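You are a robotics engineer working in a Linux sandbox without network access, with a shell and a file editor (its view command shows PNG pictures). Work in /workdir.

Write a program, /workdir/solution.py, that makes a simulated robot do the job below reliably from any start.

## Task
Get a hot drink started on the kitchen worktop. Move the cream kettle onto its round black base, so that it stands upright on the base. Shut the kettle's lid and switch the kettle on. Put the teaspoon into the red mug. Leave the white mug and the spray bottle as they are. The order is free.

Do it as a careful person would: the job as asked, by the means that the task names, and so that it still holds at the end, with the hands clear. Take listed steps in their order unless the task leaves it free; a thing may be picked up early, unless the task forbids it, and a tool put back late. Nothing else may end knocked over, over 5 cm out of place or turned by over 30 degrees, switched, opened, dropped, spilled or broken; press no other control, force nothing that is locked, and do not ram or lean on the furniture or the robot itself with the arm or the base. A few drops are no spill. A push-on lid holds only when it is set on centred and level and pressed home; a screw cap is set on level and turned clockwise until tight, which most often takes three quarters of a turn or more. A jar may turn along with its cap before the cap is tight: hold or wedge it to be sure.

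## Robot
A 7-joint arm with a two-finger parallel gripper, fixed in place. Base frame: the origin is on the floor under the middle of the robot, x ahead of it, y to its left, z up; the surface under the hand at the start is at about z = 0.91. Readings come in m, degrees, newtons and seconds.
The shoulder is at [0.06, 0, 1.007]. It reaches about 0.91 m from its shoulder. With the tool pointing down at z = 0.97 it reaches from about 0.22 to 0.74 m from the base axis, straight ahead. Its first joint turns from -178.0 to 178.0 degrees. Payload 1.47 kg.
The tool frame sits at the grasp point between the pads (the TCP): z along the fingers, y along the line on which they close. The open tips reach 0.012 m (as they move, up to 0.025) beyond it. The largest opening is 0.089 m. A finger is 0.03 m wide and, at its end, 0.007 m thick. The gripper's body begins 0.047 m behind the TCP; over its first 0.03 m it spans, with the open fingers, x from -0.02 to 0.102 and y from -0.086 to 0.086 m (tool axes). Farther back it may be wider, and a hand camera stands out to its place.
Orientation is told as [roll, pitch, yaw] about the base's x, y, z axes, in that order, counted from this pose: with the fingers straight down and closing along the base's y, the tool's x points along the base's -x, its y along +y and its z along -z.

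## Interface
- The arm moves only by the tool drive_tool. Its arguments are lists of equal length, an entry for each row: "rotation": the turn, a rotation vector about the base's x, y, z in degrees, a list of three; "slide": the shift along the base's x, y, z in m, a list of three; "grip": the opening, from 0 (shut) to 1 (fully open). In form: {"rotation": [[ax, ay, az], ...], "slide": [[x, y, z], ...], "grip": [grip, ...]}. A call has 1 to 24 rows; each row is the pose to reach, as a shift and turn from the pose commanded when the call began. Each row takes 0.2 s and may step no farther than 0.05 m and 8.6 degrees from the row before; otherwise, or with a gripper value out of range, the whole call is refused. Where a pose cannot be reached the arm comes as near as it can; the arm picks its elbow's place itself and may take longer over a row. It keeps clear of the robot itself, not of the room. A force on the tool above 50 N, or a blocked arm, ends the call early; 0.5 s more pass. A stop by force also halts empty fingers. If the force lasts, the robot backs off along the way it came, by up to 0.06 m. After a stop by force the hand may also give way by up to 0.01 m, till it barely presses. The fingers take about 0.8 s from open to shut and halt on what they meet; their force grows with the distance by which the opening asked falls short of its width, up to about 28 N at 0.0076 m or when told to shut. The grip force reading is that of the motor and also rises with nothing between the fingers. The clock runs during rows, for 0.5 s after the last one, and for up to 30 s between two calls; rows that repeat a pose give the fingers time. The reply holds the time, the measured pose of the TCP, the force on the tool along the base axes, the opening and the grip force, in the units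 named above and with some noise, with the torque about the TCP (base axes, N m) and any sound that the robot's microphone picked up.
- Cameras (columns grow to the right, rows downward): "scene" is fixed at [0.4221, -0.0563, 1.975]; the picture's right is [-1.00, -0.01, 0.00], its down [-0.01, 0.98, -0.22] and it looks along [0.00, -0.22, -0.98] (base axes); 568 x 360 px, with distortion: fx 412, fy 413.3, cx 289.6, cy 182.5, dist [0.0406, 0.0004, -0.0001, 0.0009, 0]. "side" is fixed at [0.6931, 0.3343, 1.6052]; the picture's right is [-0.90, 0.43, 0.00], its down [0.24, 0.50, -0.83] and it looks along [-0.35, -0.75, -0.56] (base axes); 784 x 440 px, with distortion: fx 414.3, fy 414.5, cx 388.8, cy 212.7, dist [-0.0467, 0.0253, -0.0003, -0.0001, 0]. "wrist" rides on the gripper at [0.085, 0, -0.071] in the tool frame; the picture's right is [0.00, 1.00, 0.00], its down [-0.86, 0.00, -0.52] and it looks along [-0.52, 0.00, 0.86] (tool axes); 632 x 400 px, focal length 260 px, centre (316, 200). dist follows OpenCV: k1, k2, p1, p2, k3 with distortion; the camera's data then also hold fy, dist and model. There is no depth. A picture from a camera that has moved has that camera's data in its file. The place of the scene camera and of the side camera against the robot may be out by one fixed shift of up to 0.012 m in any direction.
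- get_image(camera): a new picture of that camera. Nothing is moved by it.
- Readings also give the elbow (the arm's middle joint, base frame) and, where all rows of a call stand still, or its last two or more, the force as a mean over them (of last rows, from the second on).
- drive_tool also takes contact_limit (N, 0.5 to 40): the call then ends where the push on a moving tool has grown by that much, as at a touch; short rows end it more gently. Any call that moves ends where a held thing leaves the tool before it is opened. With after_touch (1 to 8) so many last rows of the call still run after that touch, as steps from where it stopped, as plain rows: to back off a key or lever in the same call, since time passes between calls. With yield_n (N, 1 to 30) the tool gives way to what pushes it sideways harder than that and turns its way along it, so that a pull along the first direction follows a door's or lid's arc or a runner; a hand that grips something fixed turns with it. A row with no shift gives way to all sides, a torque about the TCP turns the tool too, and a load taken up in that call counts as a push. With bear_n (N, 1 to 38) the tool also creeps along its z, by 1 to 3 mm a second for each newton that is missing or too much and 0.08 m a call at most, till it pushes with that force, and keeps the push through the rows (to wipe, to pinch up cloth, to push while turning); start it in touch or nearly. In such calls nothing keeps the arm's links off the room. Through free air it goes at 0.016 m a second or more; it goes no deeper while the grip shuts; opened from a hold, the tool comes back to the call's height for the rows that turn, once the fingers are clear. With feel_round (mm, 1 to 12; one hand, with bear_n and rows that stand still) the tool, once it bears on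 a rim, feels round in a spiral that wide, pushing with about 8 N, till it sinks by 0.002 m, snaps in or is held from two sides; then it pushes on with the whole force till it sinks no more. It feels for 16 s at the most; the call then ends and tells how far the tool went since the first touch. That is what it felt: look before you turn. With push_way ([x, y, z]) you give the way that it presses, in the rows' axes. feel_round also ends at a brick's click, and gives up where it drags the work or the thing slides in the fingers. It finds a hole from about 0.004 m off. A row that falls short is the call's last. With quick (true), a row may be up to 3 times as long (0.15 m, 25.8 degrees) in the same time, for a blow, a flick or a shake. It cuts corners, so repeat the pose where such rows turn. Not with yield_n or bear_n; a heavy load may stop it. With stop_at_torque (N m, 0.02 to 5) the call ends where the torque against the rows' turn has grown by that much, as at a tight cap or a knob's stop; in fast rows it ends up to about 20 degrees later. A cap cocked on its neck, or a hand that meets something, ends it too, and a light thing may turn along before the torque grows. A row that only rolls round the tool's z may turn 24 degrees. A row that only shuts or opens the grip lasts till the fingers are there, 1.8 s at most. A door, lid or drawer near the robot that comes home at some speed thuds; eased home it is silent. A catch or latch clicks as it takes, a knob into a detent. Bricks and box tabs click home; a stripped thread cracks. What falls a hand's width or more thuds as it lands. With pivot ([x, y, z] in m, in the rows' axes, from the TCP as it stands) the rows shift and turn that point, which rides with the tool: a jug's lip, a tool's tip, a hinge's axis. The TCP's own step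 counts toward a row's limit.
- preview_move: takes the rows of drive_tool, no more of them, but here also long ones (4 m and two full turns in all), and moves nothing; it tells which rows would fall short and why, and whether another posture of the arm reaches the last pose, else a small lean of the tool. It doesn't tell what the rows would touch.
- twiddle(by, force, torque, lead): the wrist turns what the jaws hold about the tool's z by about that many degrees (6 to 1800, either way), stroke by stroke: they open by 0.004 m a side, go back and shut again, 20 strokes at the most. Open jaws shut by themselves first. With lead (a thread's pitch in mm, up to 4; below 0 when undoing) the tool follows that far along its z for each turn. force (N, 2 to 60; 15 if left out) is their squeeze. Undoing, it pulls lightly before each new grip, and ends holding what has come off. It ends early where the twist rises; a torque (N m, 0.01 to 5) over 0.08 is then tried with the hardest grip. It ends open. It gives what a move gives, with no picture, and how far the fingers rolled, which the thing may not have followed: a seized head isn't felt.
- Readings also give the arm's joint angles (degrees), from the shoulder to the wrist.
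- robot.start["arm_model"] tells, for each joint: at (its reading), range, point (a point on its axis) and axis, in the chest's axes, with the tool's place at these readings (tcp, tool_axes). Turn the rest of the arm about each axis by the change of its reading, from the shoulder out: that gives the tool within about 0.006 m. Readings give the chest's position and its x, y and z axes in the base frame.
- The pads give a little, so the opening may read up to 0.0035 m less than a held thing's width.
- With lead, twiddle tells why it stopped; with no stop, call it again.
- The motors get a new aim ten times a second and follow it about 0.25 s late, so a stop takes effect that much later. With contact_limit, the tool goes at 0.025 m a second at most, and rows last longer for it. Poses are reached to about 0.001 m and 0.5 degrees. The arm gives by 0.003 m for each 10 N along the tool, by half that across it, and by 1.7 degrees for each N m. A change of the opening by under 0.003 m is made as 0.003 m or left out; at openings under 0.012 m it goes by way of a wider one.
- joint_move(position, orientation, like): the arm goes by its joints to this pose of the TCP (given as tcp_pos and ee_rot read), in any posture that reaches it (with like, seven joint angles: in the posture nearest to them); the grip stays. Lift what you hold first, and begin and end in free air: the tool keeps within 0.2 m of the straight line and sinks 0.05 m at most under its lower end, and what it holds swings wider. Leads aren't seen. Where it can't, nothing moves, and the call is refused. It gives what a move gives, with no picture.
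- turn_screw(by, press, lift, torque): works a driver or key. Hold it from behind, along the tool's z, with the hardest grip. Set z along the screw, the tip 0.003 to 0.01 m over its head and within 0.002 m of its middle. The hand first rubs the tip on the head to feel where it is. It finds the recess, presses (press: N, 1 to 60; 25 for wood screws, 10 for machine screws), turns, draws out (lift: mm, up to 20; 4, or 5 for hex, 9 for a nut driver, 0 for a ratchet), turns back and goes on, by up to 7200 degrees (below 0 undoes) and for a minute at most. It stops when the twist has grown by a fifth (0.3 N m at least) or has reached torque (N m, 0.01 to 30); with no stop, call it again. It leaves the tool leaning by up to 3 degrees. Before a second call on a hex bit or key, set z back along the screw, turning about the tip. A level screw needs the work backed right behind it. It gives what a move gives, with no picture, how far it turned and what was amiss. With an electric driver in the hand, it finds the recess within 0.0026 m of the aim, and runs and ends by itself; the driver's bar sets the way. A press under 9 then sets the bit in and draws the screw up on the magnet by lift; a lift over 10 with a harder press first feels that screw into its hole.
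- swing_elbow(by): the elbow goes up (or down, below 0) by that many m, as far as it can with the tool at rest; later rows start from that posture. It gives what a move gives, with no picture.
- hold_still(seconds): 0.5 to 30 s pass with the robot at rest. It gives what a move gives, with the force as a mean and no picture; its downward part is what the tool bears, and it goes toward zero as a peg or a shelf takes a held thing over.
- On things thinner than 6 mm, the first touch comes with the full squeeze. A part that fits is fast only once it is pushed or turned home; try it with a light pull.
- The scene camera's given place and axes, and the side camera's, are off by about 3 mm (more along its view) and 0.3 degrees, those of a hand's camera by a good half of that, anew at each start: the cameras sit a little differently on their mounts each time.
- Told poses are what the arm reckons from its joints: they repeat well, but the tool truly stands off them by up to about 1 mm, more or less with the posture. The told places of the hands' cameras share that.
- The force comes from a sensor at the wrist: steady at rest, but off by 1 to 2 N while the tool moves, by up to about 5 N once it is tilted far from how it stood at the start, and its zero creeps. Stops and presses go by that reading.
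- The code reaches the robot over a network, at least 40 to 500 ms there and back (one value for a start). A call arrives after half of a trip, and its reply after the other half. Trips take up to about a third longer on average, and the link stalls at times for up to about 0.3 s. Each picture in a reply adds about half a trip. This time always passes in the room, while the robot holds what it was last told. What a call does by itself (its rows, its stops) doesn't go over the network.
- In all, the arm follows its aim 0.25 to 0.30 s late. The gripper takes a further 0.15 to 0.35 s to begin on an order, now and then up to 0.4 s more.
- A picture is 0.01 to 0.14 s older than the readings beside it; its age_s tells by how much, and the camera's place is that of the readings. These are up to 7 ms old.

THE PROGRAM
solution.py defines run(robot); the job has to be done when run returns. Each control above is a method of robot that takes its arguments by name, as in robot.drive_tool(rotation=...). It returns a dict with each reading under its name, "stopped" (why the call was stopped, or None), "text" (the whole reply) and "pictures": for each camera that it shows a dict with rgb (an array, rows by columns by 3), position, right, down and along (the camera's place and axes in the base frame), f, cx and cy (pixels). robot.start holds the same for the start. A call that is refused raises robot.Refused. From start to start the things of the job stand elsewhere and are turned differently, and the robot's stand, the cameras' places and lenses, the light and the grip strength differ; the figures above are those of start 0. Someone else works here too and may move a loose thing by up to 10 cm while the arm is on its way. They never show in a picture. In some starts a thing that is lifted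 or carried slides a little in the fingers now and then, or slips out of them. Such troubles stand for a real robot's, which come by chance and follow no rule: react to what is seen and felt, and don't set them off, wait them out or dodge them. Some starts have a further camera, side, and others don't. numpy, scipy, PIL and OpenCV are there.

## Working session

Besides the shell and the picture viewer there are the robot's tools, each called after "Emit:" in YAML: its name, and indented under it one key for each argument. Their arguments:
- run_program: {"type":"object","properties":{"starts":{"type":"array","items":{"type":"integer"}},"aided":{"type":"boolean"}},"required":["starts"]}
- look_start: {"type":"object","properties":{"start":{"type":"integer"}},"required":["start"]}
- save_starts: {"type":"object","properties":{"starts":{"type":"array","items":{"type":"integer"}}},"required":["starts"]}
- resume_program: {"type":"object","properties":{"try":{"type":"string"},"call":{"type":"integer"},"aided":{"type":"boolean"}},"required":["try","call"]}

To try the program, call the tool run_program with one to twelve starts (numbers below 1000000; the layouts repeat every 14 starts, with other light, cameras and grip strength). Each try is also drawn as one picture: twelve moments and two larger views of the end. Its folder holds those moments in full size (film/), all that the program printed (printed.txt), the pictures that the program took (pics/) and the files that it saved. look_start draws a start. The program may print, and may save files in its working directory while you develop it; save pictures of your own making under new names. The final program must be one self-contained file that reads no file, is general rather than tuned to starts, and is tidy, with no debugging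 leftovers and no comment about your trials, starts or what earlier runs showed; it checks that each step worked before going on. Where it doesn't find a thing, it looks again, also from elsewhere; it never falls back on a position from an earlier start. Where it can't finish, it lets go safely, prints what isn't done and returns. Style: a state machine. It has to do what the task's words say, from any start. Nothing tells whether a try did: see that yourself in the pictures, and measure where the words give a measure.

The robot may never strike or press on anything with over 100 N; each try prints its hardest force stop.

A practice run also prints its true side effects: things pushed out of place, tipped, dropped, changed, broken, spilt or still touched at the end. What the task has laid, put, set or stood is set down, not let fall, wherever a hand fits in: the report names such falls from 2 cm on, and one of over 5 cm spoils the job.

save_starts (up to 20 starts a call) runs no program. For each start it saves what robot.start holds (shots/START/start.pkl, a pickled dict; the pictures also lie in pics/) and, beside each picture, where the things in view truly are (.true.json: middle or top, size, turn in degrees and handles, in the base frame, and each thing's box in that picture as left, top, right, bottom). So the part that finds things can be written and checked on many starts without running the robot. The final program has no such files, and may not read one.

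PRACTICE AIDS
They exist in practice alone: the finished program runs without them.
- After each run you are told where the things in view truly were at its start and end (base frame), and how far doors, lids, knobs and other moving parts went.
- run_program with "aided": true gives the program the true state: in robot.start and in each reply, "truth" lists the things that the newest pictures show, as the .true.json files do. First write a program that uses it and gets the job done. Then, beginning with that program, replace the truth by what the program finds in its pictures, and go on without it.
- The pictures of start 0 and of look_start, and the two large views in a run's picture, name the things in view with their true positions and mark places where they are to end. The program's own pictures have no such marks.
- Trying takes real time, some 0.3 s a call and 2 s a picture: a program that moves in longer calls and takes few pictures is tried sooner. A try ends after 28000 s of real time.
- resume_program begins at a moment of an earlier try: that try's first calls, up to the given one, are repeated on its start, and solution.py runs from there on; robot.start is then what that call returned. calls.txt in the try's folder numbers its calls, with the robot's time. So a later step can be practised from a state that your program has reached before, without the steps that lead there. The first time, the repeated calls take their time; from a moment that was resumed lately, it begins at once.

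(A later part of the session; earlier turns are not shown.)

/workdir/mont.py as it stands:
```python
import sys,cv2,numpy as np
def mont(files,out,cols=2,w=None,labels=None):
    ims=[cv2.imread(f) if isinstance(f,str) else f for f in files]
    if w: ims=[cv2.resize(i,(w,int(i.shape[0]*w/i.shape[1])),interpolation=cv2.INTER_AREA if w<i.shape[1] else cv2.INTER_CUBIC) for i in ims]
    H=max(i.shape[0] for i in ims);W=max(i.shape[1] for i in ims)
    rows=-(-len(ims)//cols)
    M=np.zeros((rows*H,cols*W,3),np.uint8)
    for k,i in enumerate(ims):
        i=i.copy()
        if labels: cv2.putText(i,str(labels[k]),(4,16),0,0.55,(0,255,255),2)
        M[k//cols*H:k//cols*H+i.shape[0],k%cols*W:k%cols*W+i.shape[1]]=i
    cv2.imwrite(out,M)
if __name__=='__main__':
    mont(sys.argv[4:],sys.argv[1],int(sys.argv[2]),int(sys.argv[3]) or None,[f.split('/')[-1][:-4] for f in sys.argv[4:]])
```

Emit:
run_program:
  starts: [147,148,149,150,151,152,153]

```text
start 147: the program ran to its end; ended at 322 s after 192 calls; force stops 0; side effects: none; picture: runs/044_start147/film.png
truly, at the start (base frame, m): kettle middle [0.508, -0.411, 1.008], turned -135.0 degrees; kettle base top [0.205, -0.519, 0.927], turned -110.0 degrees; kettle lid middle [0.493, -0.427, 1.166], turned to 81.9 degrees (shut 0.0, open 82.0); kettle switch middle [0.423, -0.36, 0.932], turned to -0.0 degrees (shut 0.0, open 14.0); teaspoon middle [0.368, -0.117, 0.917], turned -165.0 degrees; mug middle [0.635, -0.253, 0.957], turned -146.0 degrees; mug middle [0.46, -0.219, 0.957], turned -95.0 degrees; tea bag middle [0.319, -0.205, 0.915]
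truly, at the end (base frame, m): kettle middle [0.181, -0.539, 1.024], turned -146.0 degrees; kettle lid middle [0.204, -0.524, 1.125], turned to -0.0 degrees (shut 0.0, open 82.0); kettle switch middle [0.108, -0.472, 0.939], turned to 14.0 degrees (shut 0.0, open 14.0); teaspoon middle [0.67, -0.236, 0.981], turned -172.0 degrees; mug middle [0.635, -0.252, 0.957], turned -146.0 degrees; kettle base middle [0.205, -0.519, 0.921], turned -110.0 degrees; microwave door middle [-0.117, -0.765, 0.993], turned to 0.0 degrees (shut 0.0, open 100.0); tea bag middle [0.319, -0.205, 0.915]
truly, parts that move: kettle lid turns from 0 (shut) to 82 (open) degrees: 81.9 at the start, -0 to 81.9 on the way, -0 at the end; kettle switch turns from 0 (shut) to 14 (open) degrees: -0 at the start, -0 to 14 on the way, 14 at the end; second socket switch turns from -7 (shut) to 7 (open) degrees: 7 at the start, 7 to 7 on the way, 7 at the end; socket switch turns from -7 (shut) to 7 (open) degrees: -7 at the start, -7 to -7 on the way, -7 at the end; spray bottle trigger turns from 0 (shut) to 20 (open) degrees: -0 at the start, -0 to -0 on the way, -0 at the end; top drawer slides from 0 (shut) to 475 (open) mm: 0 at the start, 0 to 0 on the way, 0 at the end; second drawer slides from 0 (shut) to 475 (open) mm: 0 at the start, 0 to 0 on the way, 0 at the end; microwave door turns from 0 (shut) to 100 (open) degrees: 0 at the start, 0 to 0 on the way, 0 at the end
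find room
survey
decide
tip lid
press lid
decide
lift kettle
carry kettle
set kettle down
inspect kettle
decide
take spoon
  trouble: a move was stopped in row 7: the held thing left the tool
recover
  the spoon slipped out
survey
decide
take spoon
put spoon
inspect mug
decide
press switch
inspect switch
decide
finish

start 148: the program ran to its end; ended at 283 s after 153 calls; force stops 0; side effects: none; picture: runs/044_start148/film.png
truly, at the start (base frame, m): kettle middle [0.508, -0.411, 1.008], turned -135.0 degrees; kettle base top [0.332, -0.59, 0.927], turned 42.0 degrees; kettle lid middle [0.493, -0.427, 1.166], turned to 81.9 degrees (shut 0.0, open 82.0); kettle switch middle [0.423, -0.36, 0.932], turned to -0.0 degrees (shut 0.0, open 14.0); teaspoon middle [0.494, 0.026, 0.917], turned -105.0 degrees; mug middle [0.669, -0.221, 0.957], turned 75.0 degrees; tea bag middle [0.319, -0.205, 0.915]; mug middle [0.46, -0.219, 0.957], turned -95.0 degrees
truly, at the end (base frame, m): kettle middle [0.31, -0.613, 1.024], turned -145.0 degrees; kettle lid middle [0.334, -0.597, 1.125], turned to -0.0 degrees (shut 0.0, open 82.0); kettle switch middle [0.237, -0.547, 0.939], turned to 14.0 degrees (shut 0.0, open 14.0); teaspoon middle [0.682, -0.246, 0.98], turned 164.0 degrees; mug middle [0.669, -0.221, 0.957], turned 75.0 degrees; kettle base middle [0.333, -0.591, 0.921], turned 43.0 degrees; tea bag middle [0.319, -0.205, 0.915]; top drawer middle [0.352, -0.392, 0.787], slid to 0.0 (shut 0.0, open 0.475); mug middle [0.46, -0.219, 0.957], turned -95.0 degrees; second socket switch middle [0.611, -0.632, 1.167], turned to 7.0 degrees (shut -7.0, open 7.0); microwave door middle [-0.117, -0.765, 0.993], turned to 0.0 degrees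 (shut 0.0, open 100.0); socket switch middle [0.632, -0.611, 1.167], turned to -7.0 degrees (shut -7.0, open 7.0)
truly, parts that move: kettle lid turns from 0 (shut) to 82 (open) degrees: 81.9 at the start, -0 to 81.9 on the way, -0 at the end; kettle switch turns from 0 (shut) to 14 (open) degrees: -0 at the start, -0 to 14 on the way, 14 at the end; spray bottle trigger turns from 0 (shut) to 20 (open) degrees: -0 at the start, -0 to -0 on the way, -0 at the end; socket switch turns from -7 (shut) to 7 (open) degrees: -7 at the start, -7 to -7 on the way, -7 at the end; second socket switch turns from -7 (shut) to 7 (open) degrees: 7 at the start, 7 to 7 on the way, 7 at the end; top drawer slides from 0 (shut) to 475 (open) mm: 0 at the start, 0 to 0 on the way, 0 at the end; second drawer slides from 0 (shut) to 475 (open) mm: 0 at the start, 0 to 0 on the way, 0 at the end; microwave door turns from 0 (shut) to 100 (open) degrees: 0 at the start, 0 to 0 on the way, 0 at the end
find room
survey
decide
tip lid
press lid
decide
lift kettle
carry kettle
set kettle down
inspect kettle
decide
take spoon
put spoon
inspect mug
decide
press switch
inspect switch
decide
finish

start 149: the program ran to its end; ended at 236 s after 157 calls; force stops 0; side effects: none; picture: runs/044_start149/film.png
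truly, at the start (base frame, m): kettle middle [0.544, -0.376, 1.008], turned -135.0 degrees; kettle base top [0.369, -0.572, 0.927], turned -171.0 degrees; kettle lid middle [0.529, -0.391, 1.166], turned to 81.9 degrees (shut 0.0, open 82.0); kettle switch middle [0.458, -0.324, 0.932], turned to -0.0 degrees (shut 0.0, open 14.0); teaspoon middle [0.616, -0.03, 0.917], turned -59.0 degrees; mug middle [0.677, -0.209, 0.957], turned -130.0 degrees; tea bag middle [0.354, -0.17, 0.915]; mug middle [0.495, -0.184, 0.957], turned -95.0 degrees
truly, at the end (base frame, m): kettle middle [0.348, -0.592, 1.024], turned -150.0 degrees; kettle lid middle [0.372, -0.579, 1.125], turned to -0.0 degrees (shut 0.0, open 82.0); kettle switch middle [0.28, -0.521, 0.939], turned to 14.0 degrees (shut 0.0, open 14.0); teaspoon middle [0.711, -0.19, 0.982], turned -164.0 degrees; mug middle [0.677, -0.209, 0.957], turned -130.0 degrees; kettle base middle [0.372, -0.574, 0.921], turned -170.0 degrees; top drawer middle [0.388, -0.357, 0.787], slid to 0.0 (shut 0.0, open 0.475); tea bag middle [0.354, -0.17, 0.915]; mug middle [0.495, -0.184, 0.957], turned -95.0 degrees; second socket switch middle [0.646, -0.596, 1.167], turned to 7.0 degrees (shut -7.0, open 7.0)
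truly, parts that move: kettle lid turns from 0 (shut) to 82 (open) degrees: 81.9 at the start, -0 to 81.9 on the way, -0 at the end; kettle switch turns from 0 (shut) to 14 (open) degrees: -0 at the start, -0 to 14 on the way, 14 at the end; spray bottle trigger turns from 0 (shut) to 20 (open) degrees: -0 at the start, -0 to -0 on the way, -0 at the end; socket switch turns from -7 (shut) to 7 (open) degrees: -7 at the start, -7 to -7 on the way, -7 at the end; second socket switch turns from -7 (shut) to 7 (open) degrees: 7 at the start, 7 to 7 on the way, 7 at the end; top drawer slides from 0 (shut) to 475 (open) mm: 0 at the start, 0 to 0 on the way, 0 at the end; second drawer slides from 0 (shut) to 475 (open) mm: 0 at the start, 0 to 0 on the way, 0 at the end; microwave door turns from 0 (shut) to 100 (open) degrees: 0 at the start, 0 to 0 on the way, 0 at the end
find room
survey
decide
tip lid
press lid
decide
lift kettle
carry kettle
set kettle down
inspect kettle
decide
take spoon
put spoon
inspect mug
decide
press switch
inspect switch
decide
finish

start 150: the program ran to its end; ended at 283 s after 184 calls; force stops 0; side effects: none; picture: runs/044_start150/film.png
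truly, at the start (base frame, m): kettle middle [0.417, -0.616, 1.008], turned 144.0 degrees; kettle base top [0.134, -0.46, 0.927], turned 46.0 degrees; kettle lid middle [0.4, -0.604, 1.166], turned to 81.9 degrees (shut 0.0, open 82.0); kettle switch middle [0.455, -0.524, 0.932], turned to -0.0 degrees (shut 0.0, open 14.0); teaspoon middle [0.359, -0.142, 0.917], turned 41.0 degrees; mug middle [0.538, -0.057, 0.957], turned -50.0 degrees; mug middle [0.424, -0.254, 0.957], turned -95.0 degrees; tea bag middle [0.284, -0.241, 0.915]
truly, at the end (base frame, m): kettle middle [0.128, -0.431, 1.024], turned 106.0 degrees; kettle lid middle [0.136, -0.458, 1.125], turned to -0.0 degrees (shut 0.0, open 82.0); kettle switch middle [0.214, -0.381, 0.939], turned to 14.0 degrees (shut 0.0, open 14.0); teaspoon middle [0.537, -0.061, 0.98], turned 120.0 degrees; mug middle [0.538, -0.057, 0.957], turned -50.0 degrees; tea bag middle [0.284, -0.241, 0.915]; mug middle [0.424, -0.254, 0.957], turned -95.0 degrees; kettle base middle [0.134, -0.46, 0.921], turned 46.0 degrees; top drawer middle [0.317, -0.428, 0.787], slid to 0.0 (shut 0.0, open 0.475); spray bottle middle [0.679, -0.396, 1.045], turned -135.0 degrees; spray bottle trigger middle [0.705, -0.37, 1.135], turned to -0.0 degrees (shut 0.0, open 20.0)
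truly, parts that move: kettle lid turns from 0 (shut) to 82 (open) degrees: 81.9 at the start, -0 to 81.9 on the way, -0 at the end; kettle switch turns from 0 (shut) to 14 (open) degrees: -0 at the start, -0 to 14 on the way, 14 at the end; spray bottle trigger turns from 0 (shut) to 20 (open) degrees: -0 at the start, -0 to -0 on the way, -0 at the end; second socket switch turns from -7 (shut) to 7 (open) degrees: 7 at the start, 7 to 7 on the way, 7 at the end; top drawer slides from 0 (shut) to 475 (open) mm: 0 at the start, 0 to 0 on the way, 0 at the end; socket switch turns from -7 (shut) to 7 (open) degrees: -7 at the start, -7 to -7 on the way, -7 at the end; second drawer slides from 0 (shut) to 475 (open) mm: 0 at the start, 0 to 0 on the way, 0 at the end
find room
survey
decide
tip lid
press lid
decide
lift kettle
carry kettle
set kettle down
inspect kettle
decide
take spoon
  trouble: a move was stopped in row 8: the held thing left the tool
recover
  the spoon slipped out
survey
decide
take spoon
put spoon
inspect mug
decide
press switch
inspect switch
decide
finish

start 151: the program ran to its end; ended at 289 s after 167 calls; force stops 0; side effects: none; picture: runs/044_start151/film.png
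truly, at the start (base frame, m): kettle middle [0.235, -0.82, 1.008], turned -167.0 degrees; kettle base top [0.077, -0.548, 0.927], turned -169.0 degrees; kettle lid middle [0.214, -0.826, 1.166], turned to 81.9 degrees (shut 0.0, open 82.0); kettle switch middle [0.189, -0.732, 0.932], turned to -0.0 degrees (shut 0.0, open 14.0); teaspoon middle [0.596, -0.342, 0.917], turned 78.0 degrees; mug middle [0.626, -0.577, 0.957], turned 155.0 degrees; tea bag middle [0.38, -0.371, 0.915]
truly, at the end (base frame, m): kettle middle [0.046, -0.549, 1.024], turned 172.0 degrees; kettle lid middle [0.074, -0.554, 1.125], turned to -0.0 degrees (shut 0.0, open 82.0); kettle switch middle [0.036, -0.451, 0.939], turned to 14.0 degrees (shut 0.0, open 14.0); teaspoon middle [0.652, -0.603, 0.981], turned 121.0 degrees; mug middle [0.626, -0.577, 0.957], turned 155.0 degrees; kettle base middle [0.077, -0.549, 0.921], turned -169.0 degrees; tea bag middle [0.38, -0.371, 0.915]; top drawer middle [0.271, -0.527, 0.787], slid to 0.0 (shut 0.0, open 0.475); mug middle [0.47, -0.48, 0.957], turned -140.0 degrees
truly, parts that move: kettle lid turns from 0 (shut) to 82 (open) degrees: 81.9 at the start, -0 to 81.9 on the way, -0 at the end; kettle switch turns from 0 (shut) to 14 (open) degrees: -0 at the start, -0 to 14 on the way, 14 at the end; spray bottle trigger turns from 0 (shut) to 20 (open) degrees: -0 at the start, -0 to -0 on the way, -0 at the end; socket switch turns from -7 (shut) to 7 (open) degrees: -7 at the start, -7 to -7 on the way, -7 at the end; second socket switch turns from -7 (shut) to 7 (open) degrees: 7 at the start, 7 to 7 on the way, 7 at the end; top drawer slides from 0 (shut) to 475 (open) mm: 0 at the start, 0 to 0 on the way, 0 at the end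; microwave door turns from 0 (shut) to 100 (open) degrees: 0 at the start, 0 to 0 on the way, 0 at the end; tap spout turns from 0 (shut) to 60 (open) degrees: 0 at the start, 0 to 0 on the way, 0 at the end
find room
survey
decide
tip lid
press lid
decide
lift kettle
carry kettle
set kettle down
inspect kettle
decide
take spoon
put spoon
inspect mug
decide
press switch
inspect switch
decide
finish

start 152: the program ran to its end; ended at 243 s after 165 calls; force stops 0; side effects: none; picture: runs/044_start152/film.png
truly, at the start (base frame, m): kettle middle [0.671, -0.484, 1.008], turned -119.0 degrees; kettle base top [0.427, -0.631, 0.927], turned -16.0 degrees; kettle lid middle [0.661, -0.503, 1.166], turned to 81.3 degrees (shut 0.0, open 82.0); kettle switch middle [0.575, -0.459, 0.932], turned to 0.0 degrees (shut 0.0, open 14.0); teaspoon middle [0.552, 0.055, 0.917], turned -176.0 degrees; mug middle [0.706, -0.102, 0.957], turned 9.0 degrees
truly, at the end (base frame, m): kettle middle [0.398, -0.647, 1.024], turned -154.0 degrees; kettle lid middle [0.424, -0.635, 1.125], turned to -0.0 degrees (shut 0.0, open 82.0); kettle switch middle [0.335, -0.571, 0.939], turned to 14.0 degrees (shut 0.0, open 14.0); teaspoon middle [0.708, -0.111, 0.98], turned 164.0 degrees; mug middle [0.706, -0.102, 0.957], turned 9.0 degrees; kettle base middle [0.426, -0.631, 0.921], turned -16.0 degrees; microwave door middle [-0.046, -0.694, 0.993], turned to 0.0 degrees (shut 0.0, open 100.0); top drawer middle [0.423, -0.322, 0.787], slid to 0.0 (shut 0.0, open 0.475); tea bag middle [0.39, -0.135, 0.915]; second socket switch middle [0.682, -0.561, 1.167], turned to 7.0 degrees (shut -7.0, open 7.0)
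truly, parts that move: kettle lid turns from 0 (shut) to 82 (open) degrees: 81.3 at the start, -0 to 81.3 on the way, -0 at the end; kettle switch turns from 0 (shut) to 14 (open) degrees: 0 at the start, 0 to 14 on the way, 14 at the end; spray bottle trigger turns from 0 (shut) to 20 (open) degrees: -0 at the start, -0 to -0 on the way, -0 at the end; second socket switch turns from -7 (shut) to 7 (open) degrees: 7 at the start, 7 to 7 on the way, 7 at the end; socket switch turns from -7 (shut) to 7 (open) degrees: -6.9 at the start, -6.9 to -6.9 on the way, -6.9 at the end; top drawer slides from 0 (shut) to 475 (open) mm: 0 at the start, 0 to 0 on the way, 0 at the end; microwave door turns from 0 (shut) to 100 (open) degrees: 0 at the start, 0 to 0 on the way, 0 at the end; tap spout turns from 0 (shut) to 60 (open) degrees: 0 at the start, 0 to 0 on the way, 0 at the end
find room
survey
decide
tip lid
press lid
decide
lift kettle
carry kettle
set kettle down
inspect kettle
decide
take spoon
put spoon
inspect mug
decide
press switch
inspect switch
decide
finish

start 153: the program ran to its end; ended at 312 s after 165 calls; force stops 0; side effects: none; picture: runs/044_start153/film.png
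truly, at the start (base frame, m): kettle middle [0.601, -0.412, 1.008], turned 147.0 degrees; kettle base top [0.37, -0.641, 0.927], turned 180.0 degrees; kettle lid middle [0.582, -0.4, 1.166], turned to 81.9 degrees (shut 0.0, open 82.0); kettle switch middle [0.634, -0.318, 0.932], turned to -0.0 degrees (shut 0.0, open 14.0); teaspoon middle [0.544, 0.059, 0.917], turned -47.0 degrees; mug middle [0.639, -0.088, 0.957], turned -81.0 degrees; tea bag middle [0.354, -0.17, 0.915]; mug middle [0.495, -0.184, 0.957], turned -95.0 degrees
truly, at the end (base frame, m): kettle middle [0.347, -0.625, 1.024], turned 146.0 degrees; kettle lid middle [0.369, -0.641, 1.125], turned to -0.0 degrees (shut 0.0, open 82.0); kettle switch middle [0.381, -0.532, 0.939], turned to 14.0 degrees (shut 0.0, open 14.0); teaspoon middle [0.642, -0.051, 0.98], turned -106.0 degrees; mug middle [0.639, -0.088, 0.957], turned -81.0 degrees; second socket switch middle [0.646, -0.596, 1.167], turned to 7.0 degrees (shut -7.0, open 7.0); socket switch middle [0.667, -0.575, 1.167], turned to -7.0 degrees (shut -7.0, open 7.0); mug middle [0.495, -0.184, 0.957], turned -95.0 degrees; kettle base middle [0.37, -0.641, 0.921], turned 180.0 degrees; spray bottle middle [0.75, -0.325, 1.045], turned -135.0 degrees; spray bottle trigger middle [0.775, -0.299, 1.135], turned to -0.0 degrees (shut 0.0, open 20.0); tea bag middle [0.354, -0.17, 0.915]; top drawer middle [0.387, -0.357, 0.787], slid to 0.0 (shut 0.0, open 0.475)
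truly, parts that move: kettle lid turns from 0 (shut) to 82 (open) degrees: 81.9 at the start, -0 to 81.9 on the way, -0 at the end; kettle switch turns from 0 (shut) to 14 (open) degrees: -0 at the start, -0 to 14 on the way, 14 at the end; spray bottle trigger turns from 0 (shut) to 20 (open) degrees: -0 at the start, -0 to -0 on the way, -0 at the end; socket switch turns from -7 (shut) to 7 (open) degrees: -7 at the start, -7 to -7 on the way, -7 at the end; second socket switch turns from -7 (shut) to 7 (open) degrees: 7 at the start, 7 to 7 on the way, 7 at the end; top drawer slides from 0 (shut) to 475 (open) mm: 0 at the start, 0 to 0 on the way, 0 at the end; second drawer slides from 0 (shut) to 475 (open) mm: 0 at the start, 0 to 0 on the way, 0 at the end; microwave door turns from 0 (shut) to 100 (open) degrees: 0 at the start, 0 to 0 on the way, 0 at the end
find room
survey
decide
tip lid
press lid
decide
lift kettle
carry kettle
set kettle down
inspect kettle
decide
take spoon
put spoon
inspect mug
decide
press switch
inspect switch
decide
finish
```

View /workdir/runs/043_start140/film.png

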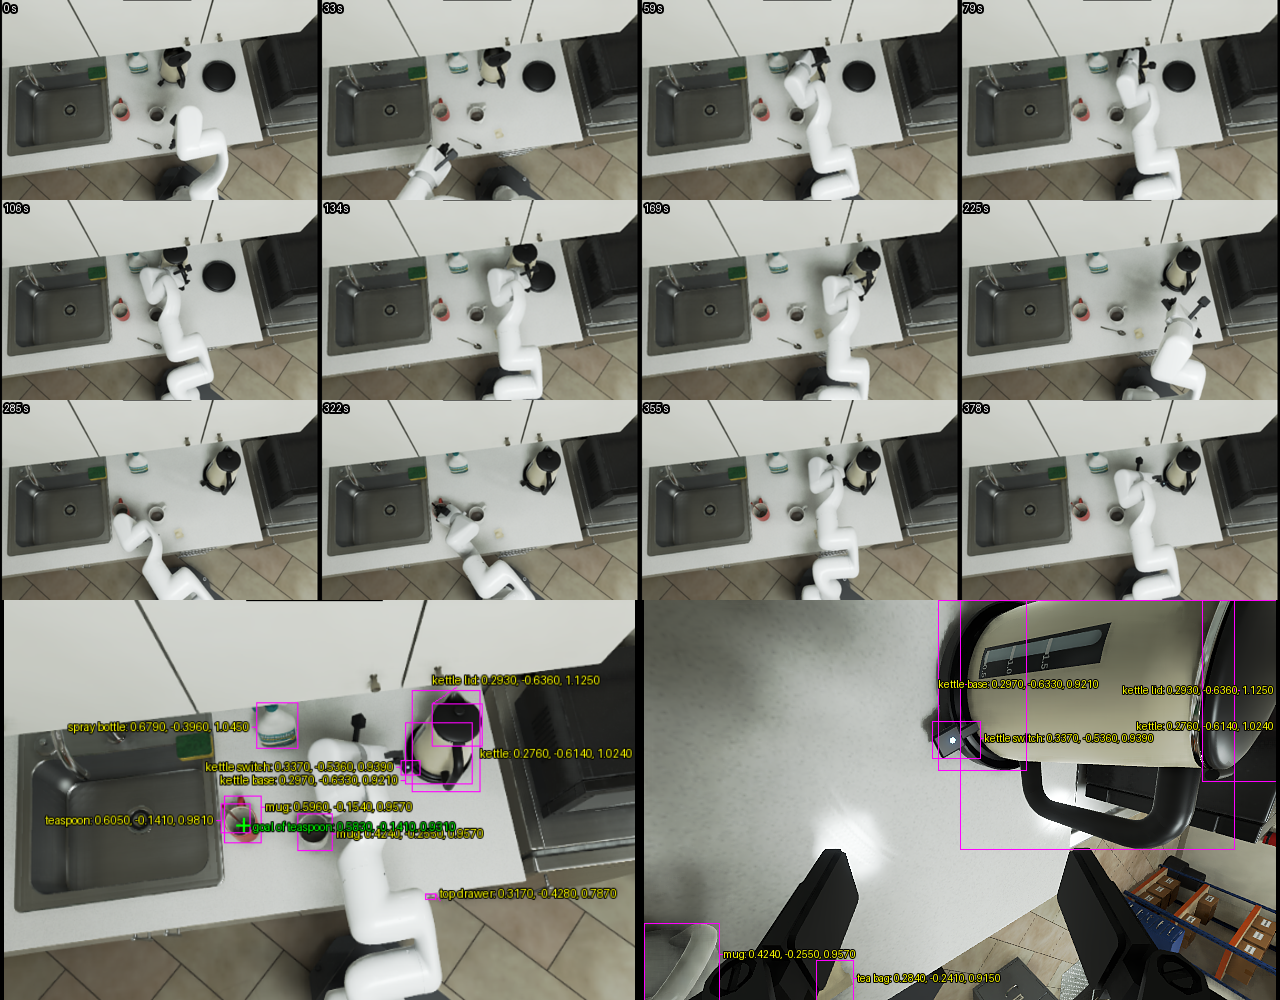

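```bash
cd /workdir && cmp main_v4.py solution.py && cmp solution.py runs/044_start153/solution.py && python3 - <<'E'
import numpy as np,cv2,glob
from mont import mont
# kettle middle x,y, yaw ; base end x,y ; base start x,y
R={140:(.276,-.614,128,.297,-.633,.298,-.63),141:(.261,-.519,-126,.279,-.492,.279,-.492),142:(.64,-.23,96,.643,-.263,.643,-.263),143:(.176,-.577,175,.208,-.575,.208,-.574),144:(.421,-.174,26,.391,-.188,.391,-.188),145:(.314,-.69,-137,.334,-.665,.334,-.665),146:(.362,-.099,145,.383,-.115,.383,-.115),147:(.181,-.539,-146,.205,-.519,.205,-.519),148:(.31,-.613,-145,.333,-.591,.332,-.59),149:(.348,-.592,-150,.372,-.574,.369,-.572),150:(.128,-.431,106,.134,-.46,.134,-.46),151:(.046,-.549,172,.077,-.549,.077,-.548),152:(.398,-.647,-154,.426,-.631,.427,-.631),153:(.347,-.625,146,.37,-.641,.37,-.641)}
for s,(x,y,a,bx,by,sx,sy) in R.items():
    a=np.radians(a);print(s,'seat %.1f mm'%(1000*np.hypot(x-.0316*np.cos(a)-bx,y-.0316*np.sin(a)-by)),'base moved %.1f mm'%(1000*np.hypot(bx-sx,by-sy)))
fs=sorted(glob.glob('runs/04[34]_*/film.png'))
for k,part in enumerate((fs[1:7],fs[7:])):
    mont([cv2.imread(f)[600:] for f in part],'v/%s.png'%'ab'[k],2,960,[f.split('/')[1] for f in part])
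E
```

```text
140 seat 6.1 mm base moved 3.2 mm
141 seat 1.5 mm base moved 0.0 mm
142 seat 1.6 mm base moved 0.0 mm
143 seat 4.8 mm base moved 1.0 mm
144 seat 1.6 mm base moved 0.0 mm
145 seat 4.6 mm base moved 0.0 mm
146 seat 5.3 mm base moved 0.0 mm
147 seat 3.2 mm base moved 0.0 mm
148 seat 4.8 mm base moved 1.4 mm
149 seat 4.0 mm base moved 3.6 mm
150 seat 3.0 mm base moved 0.0 mm
151 seat 4.4 mm base moved 1.0 mm
152 seat 2.2 mm base moved 1.0 mm
153 seat 3.6 mm base moved 0.0 mm
```

View /workdir/v/a.png

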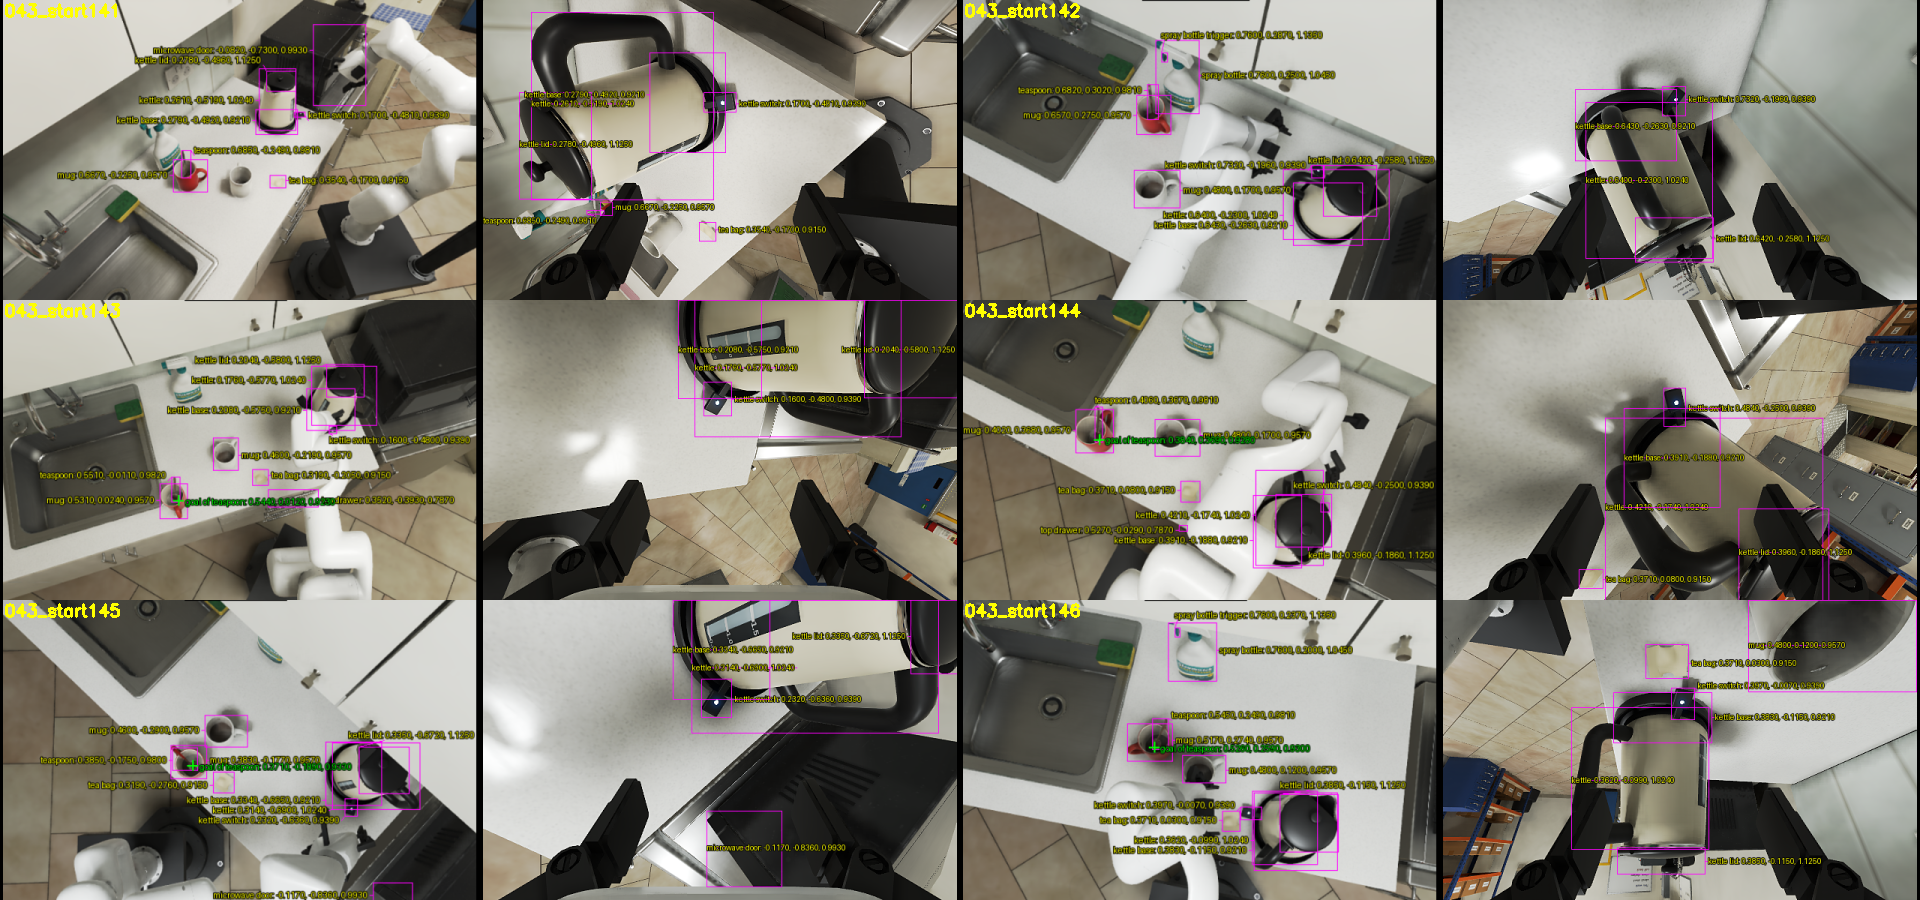

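View /workdir/v/b.png

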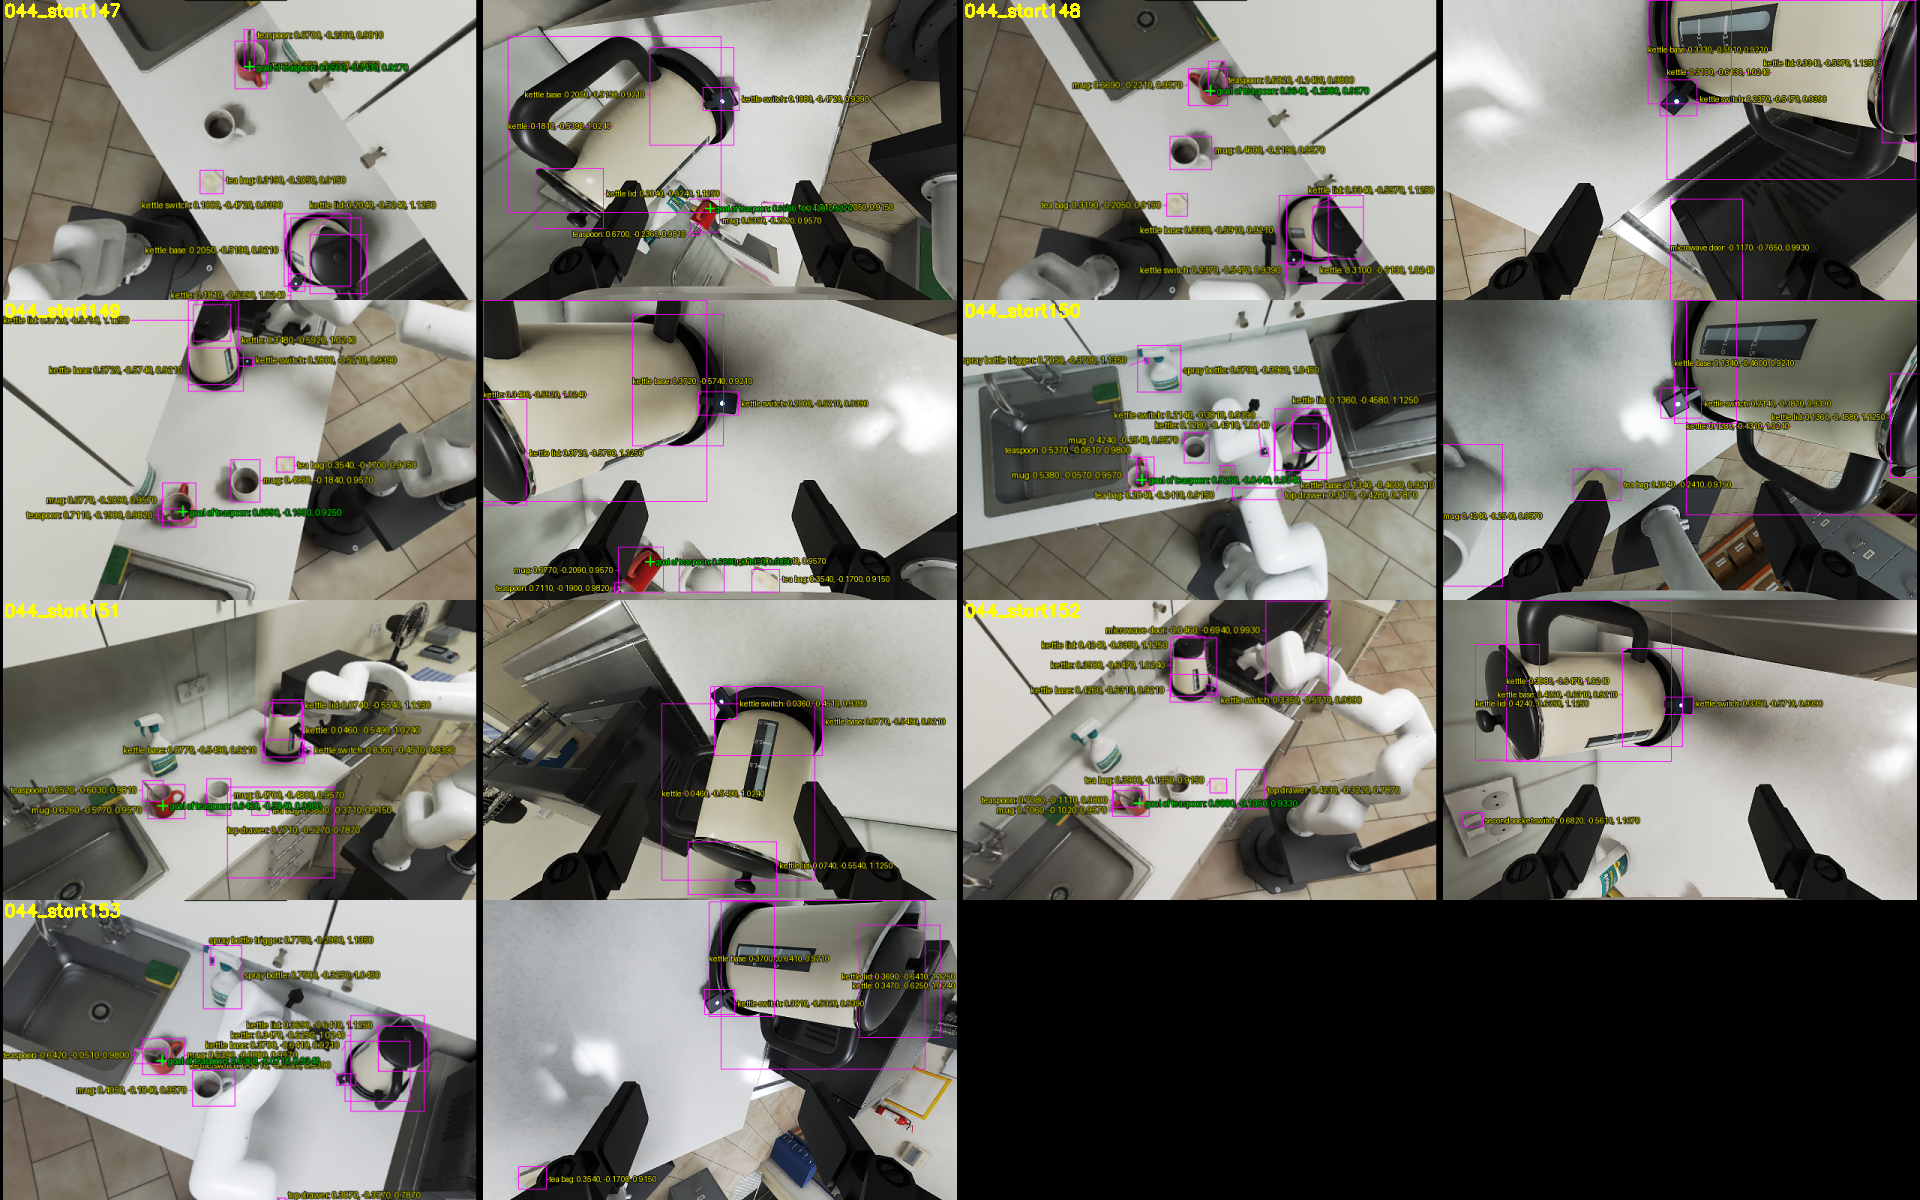

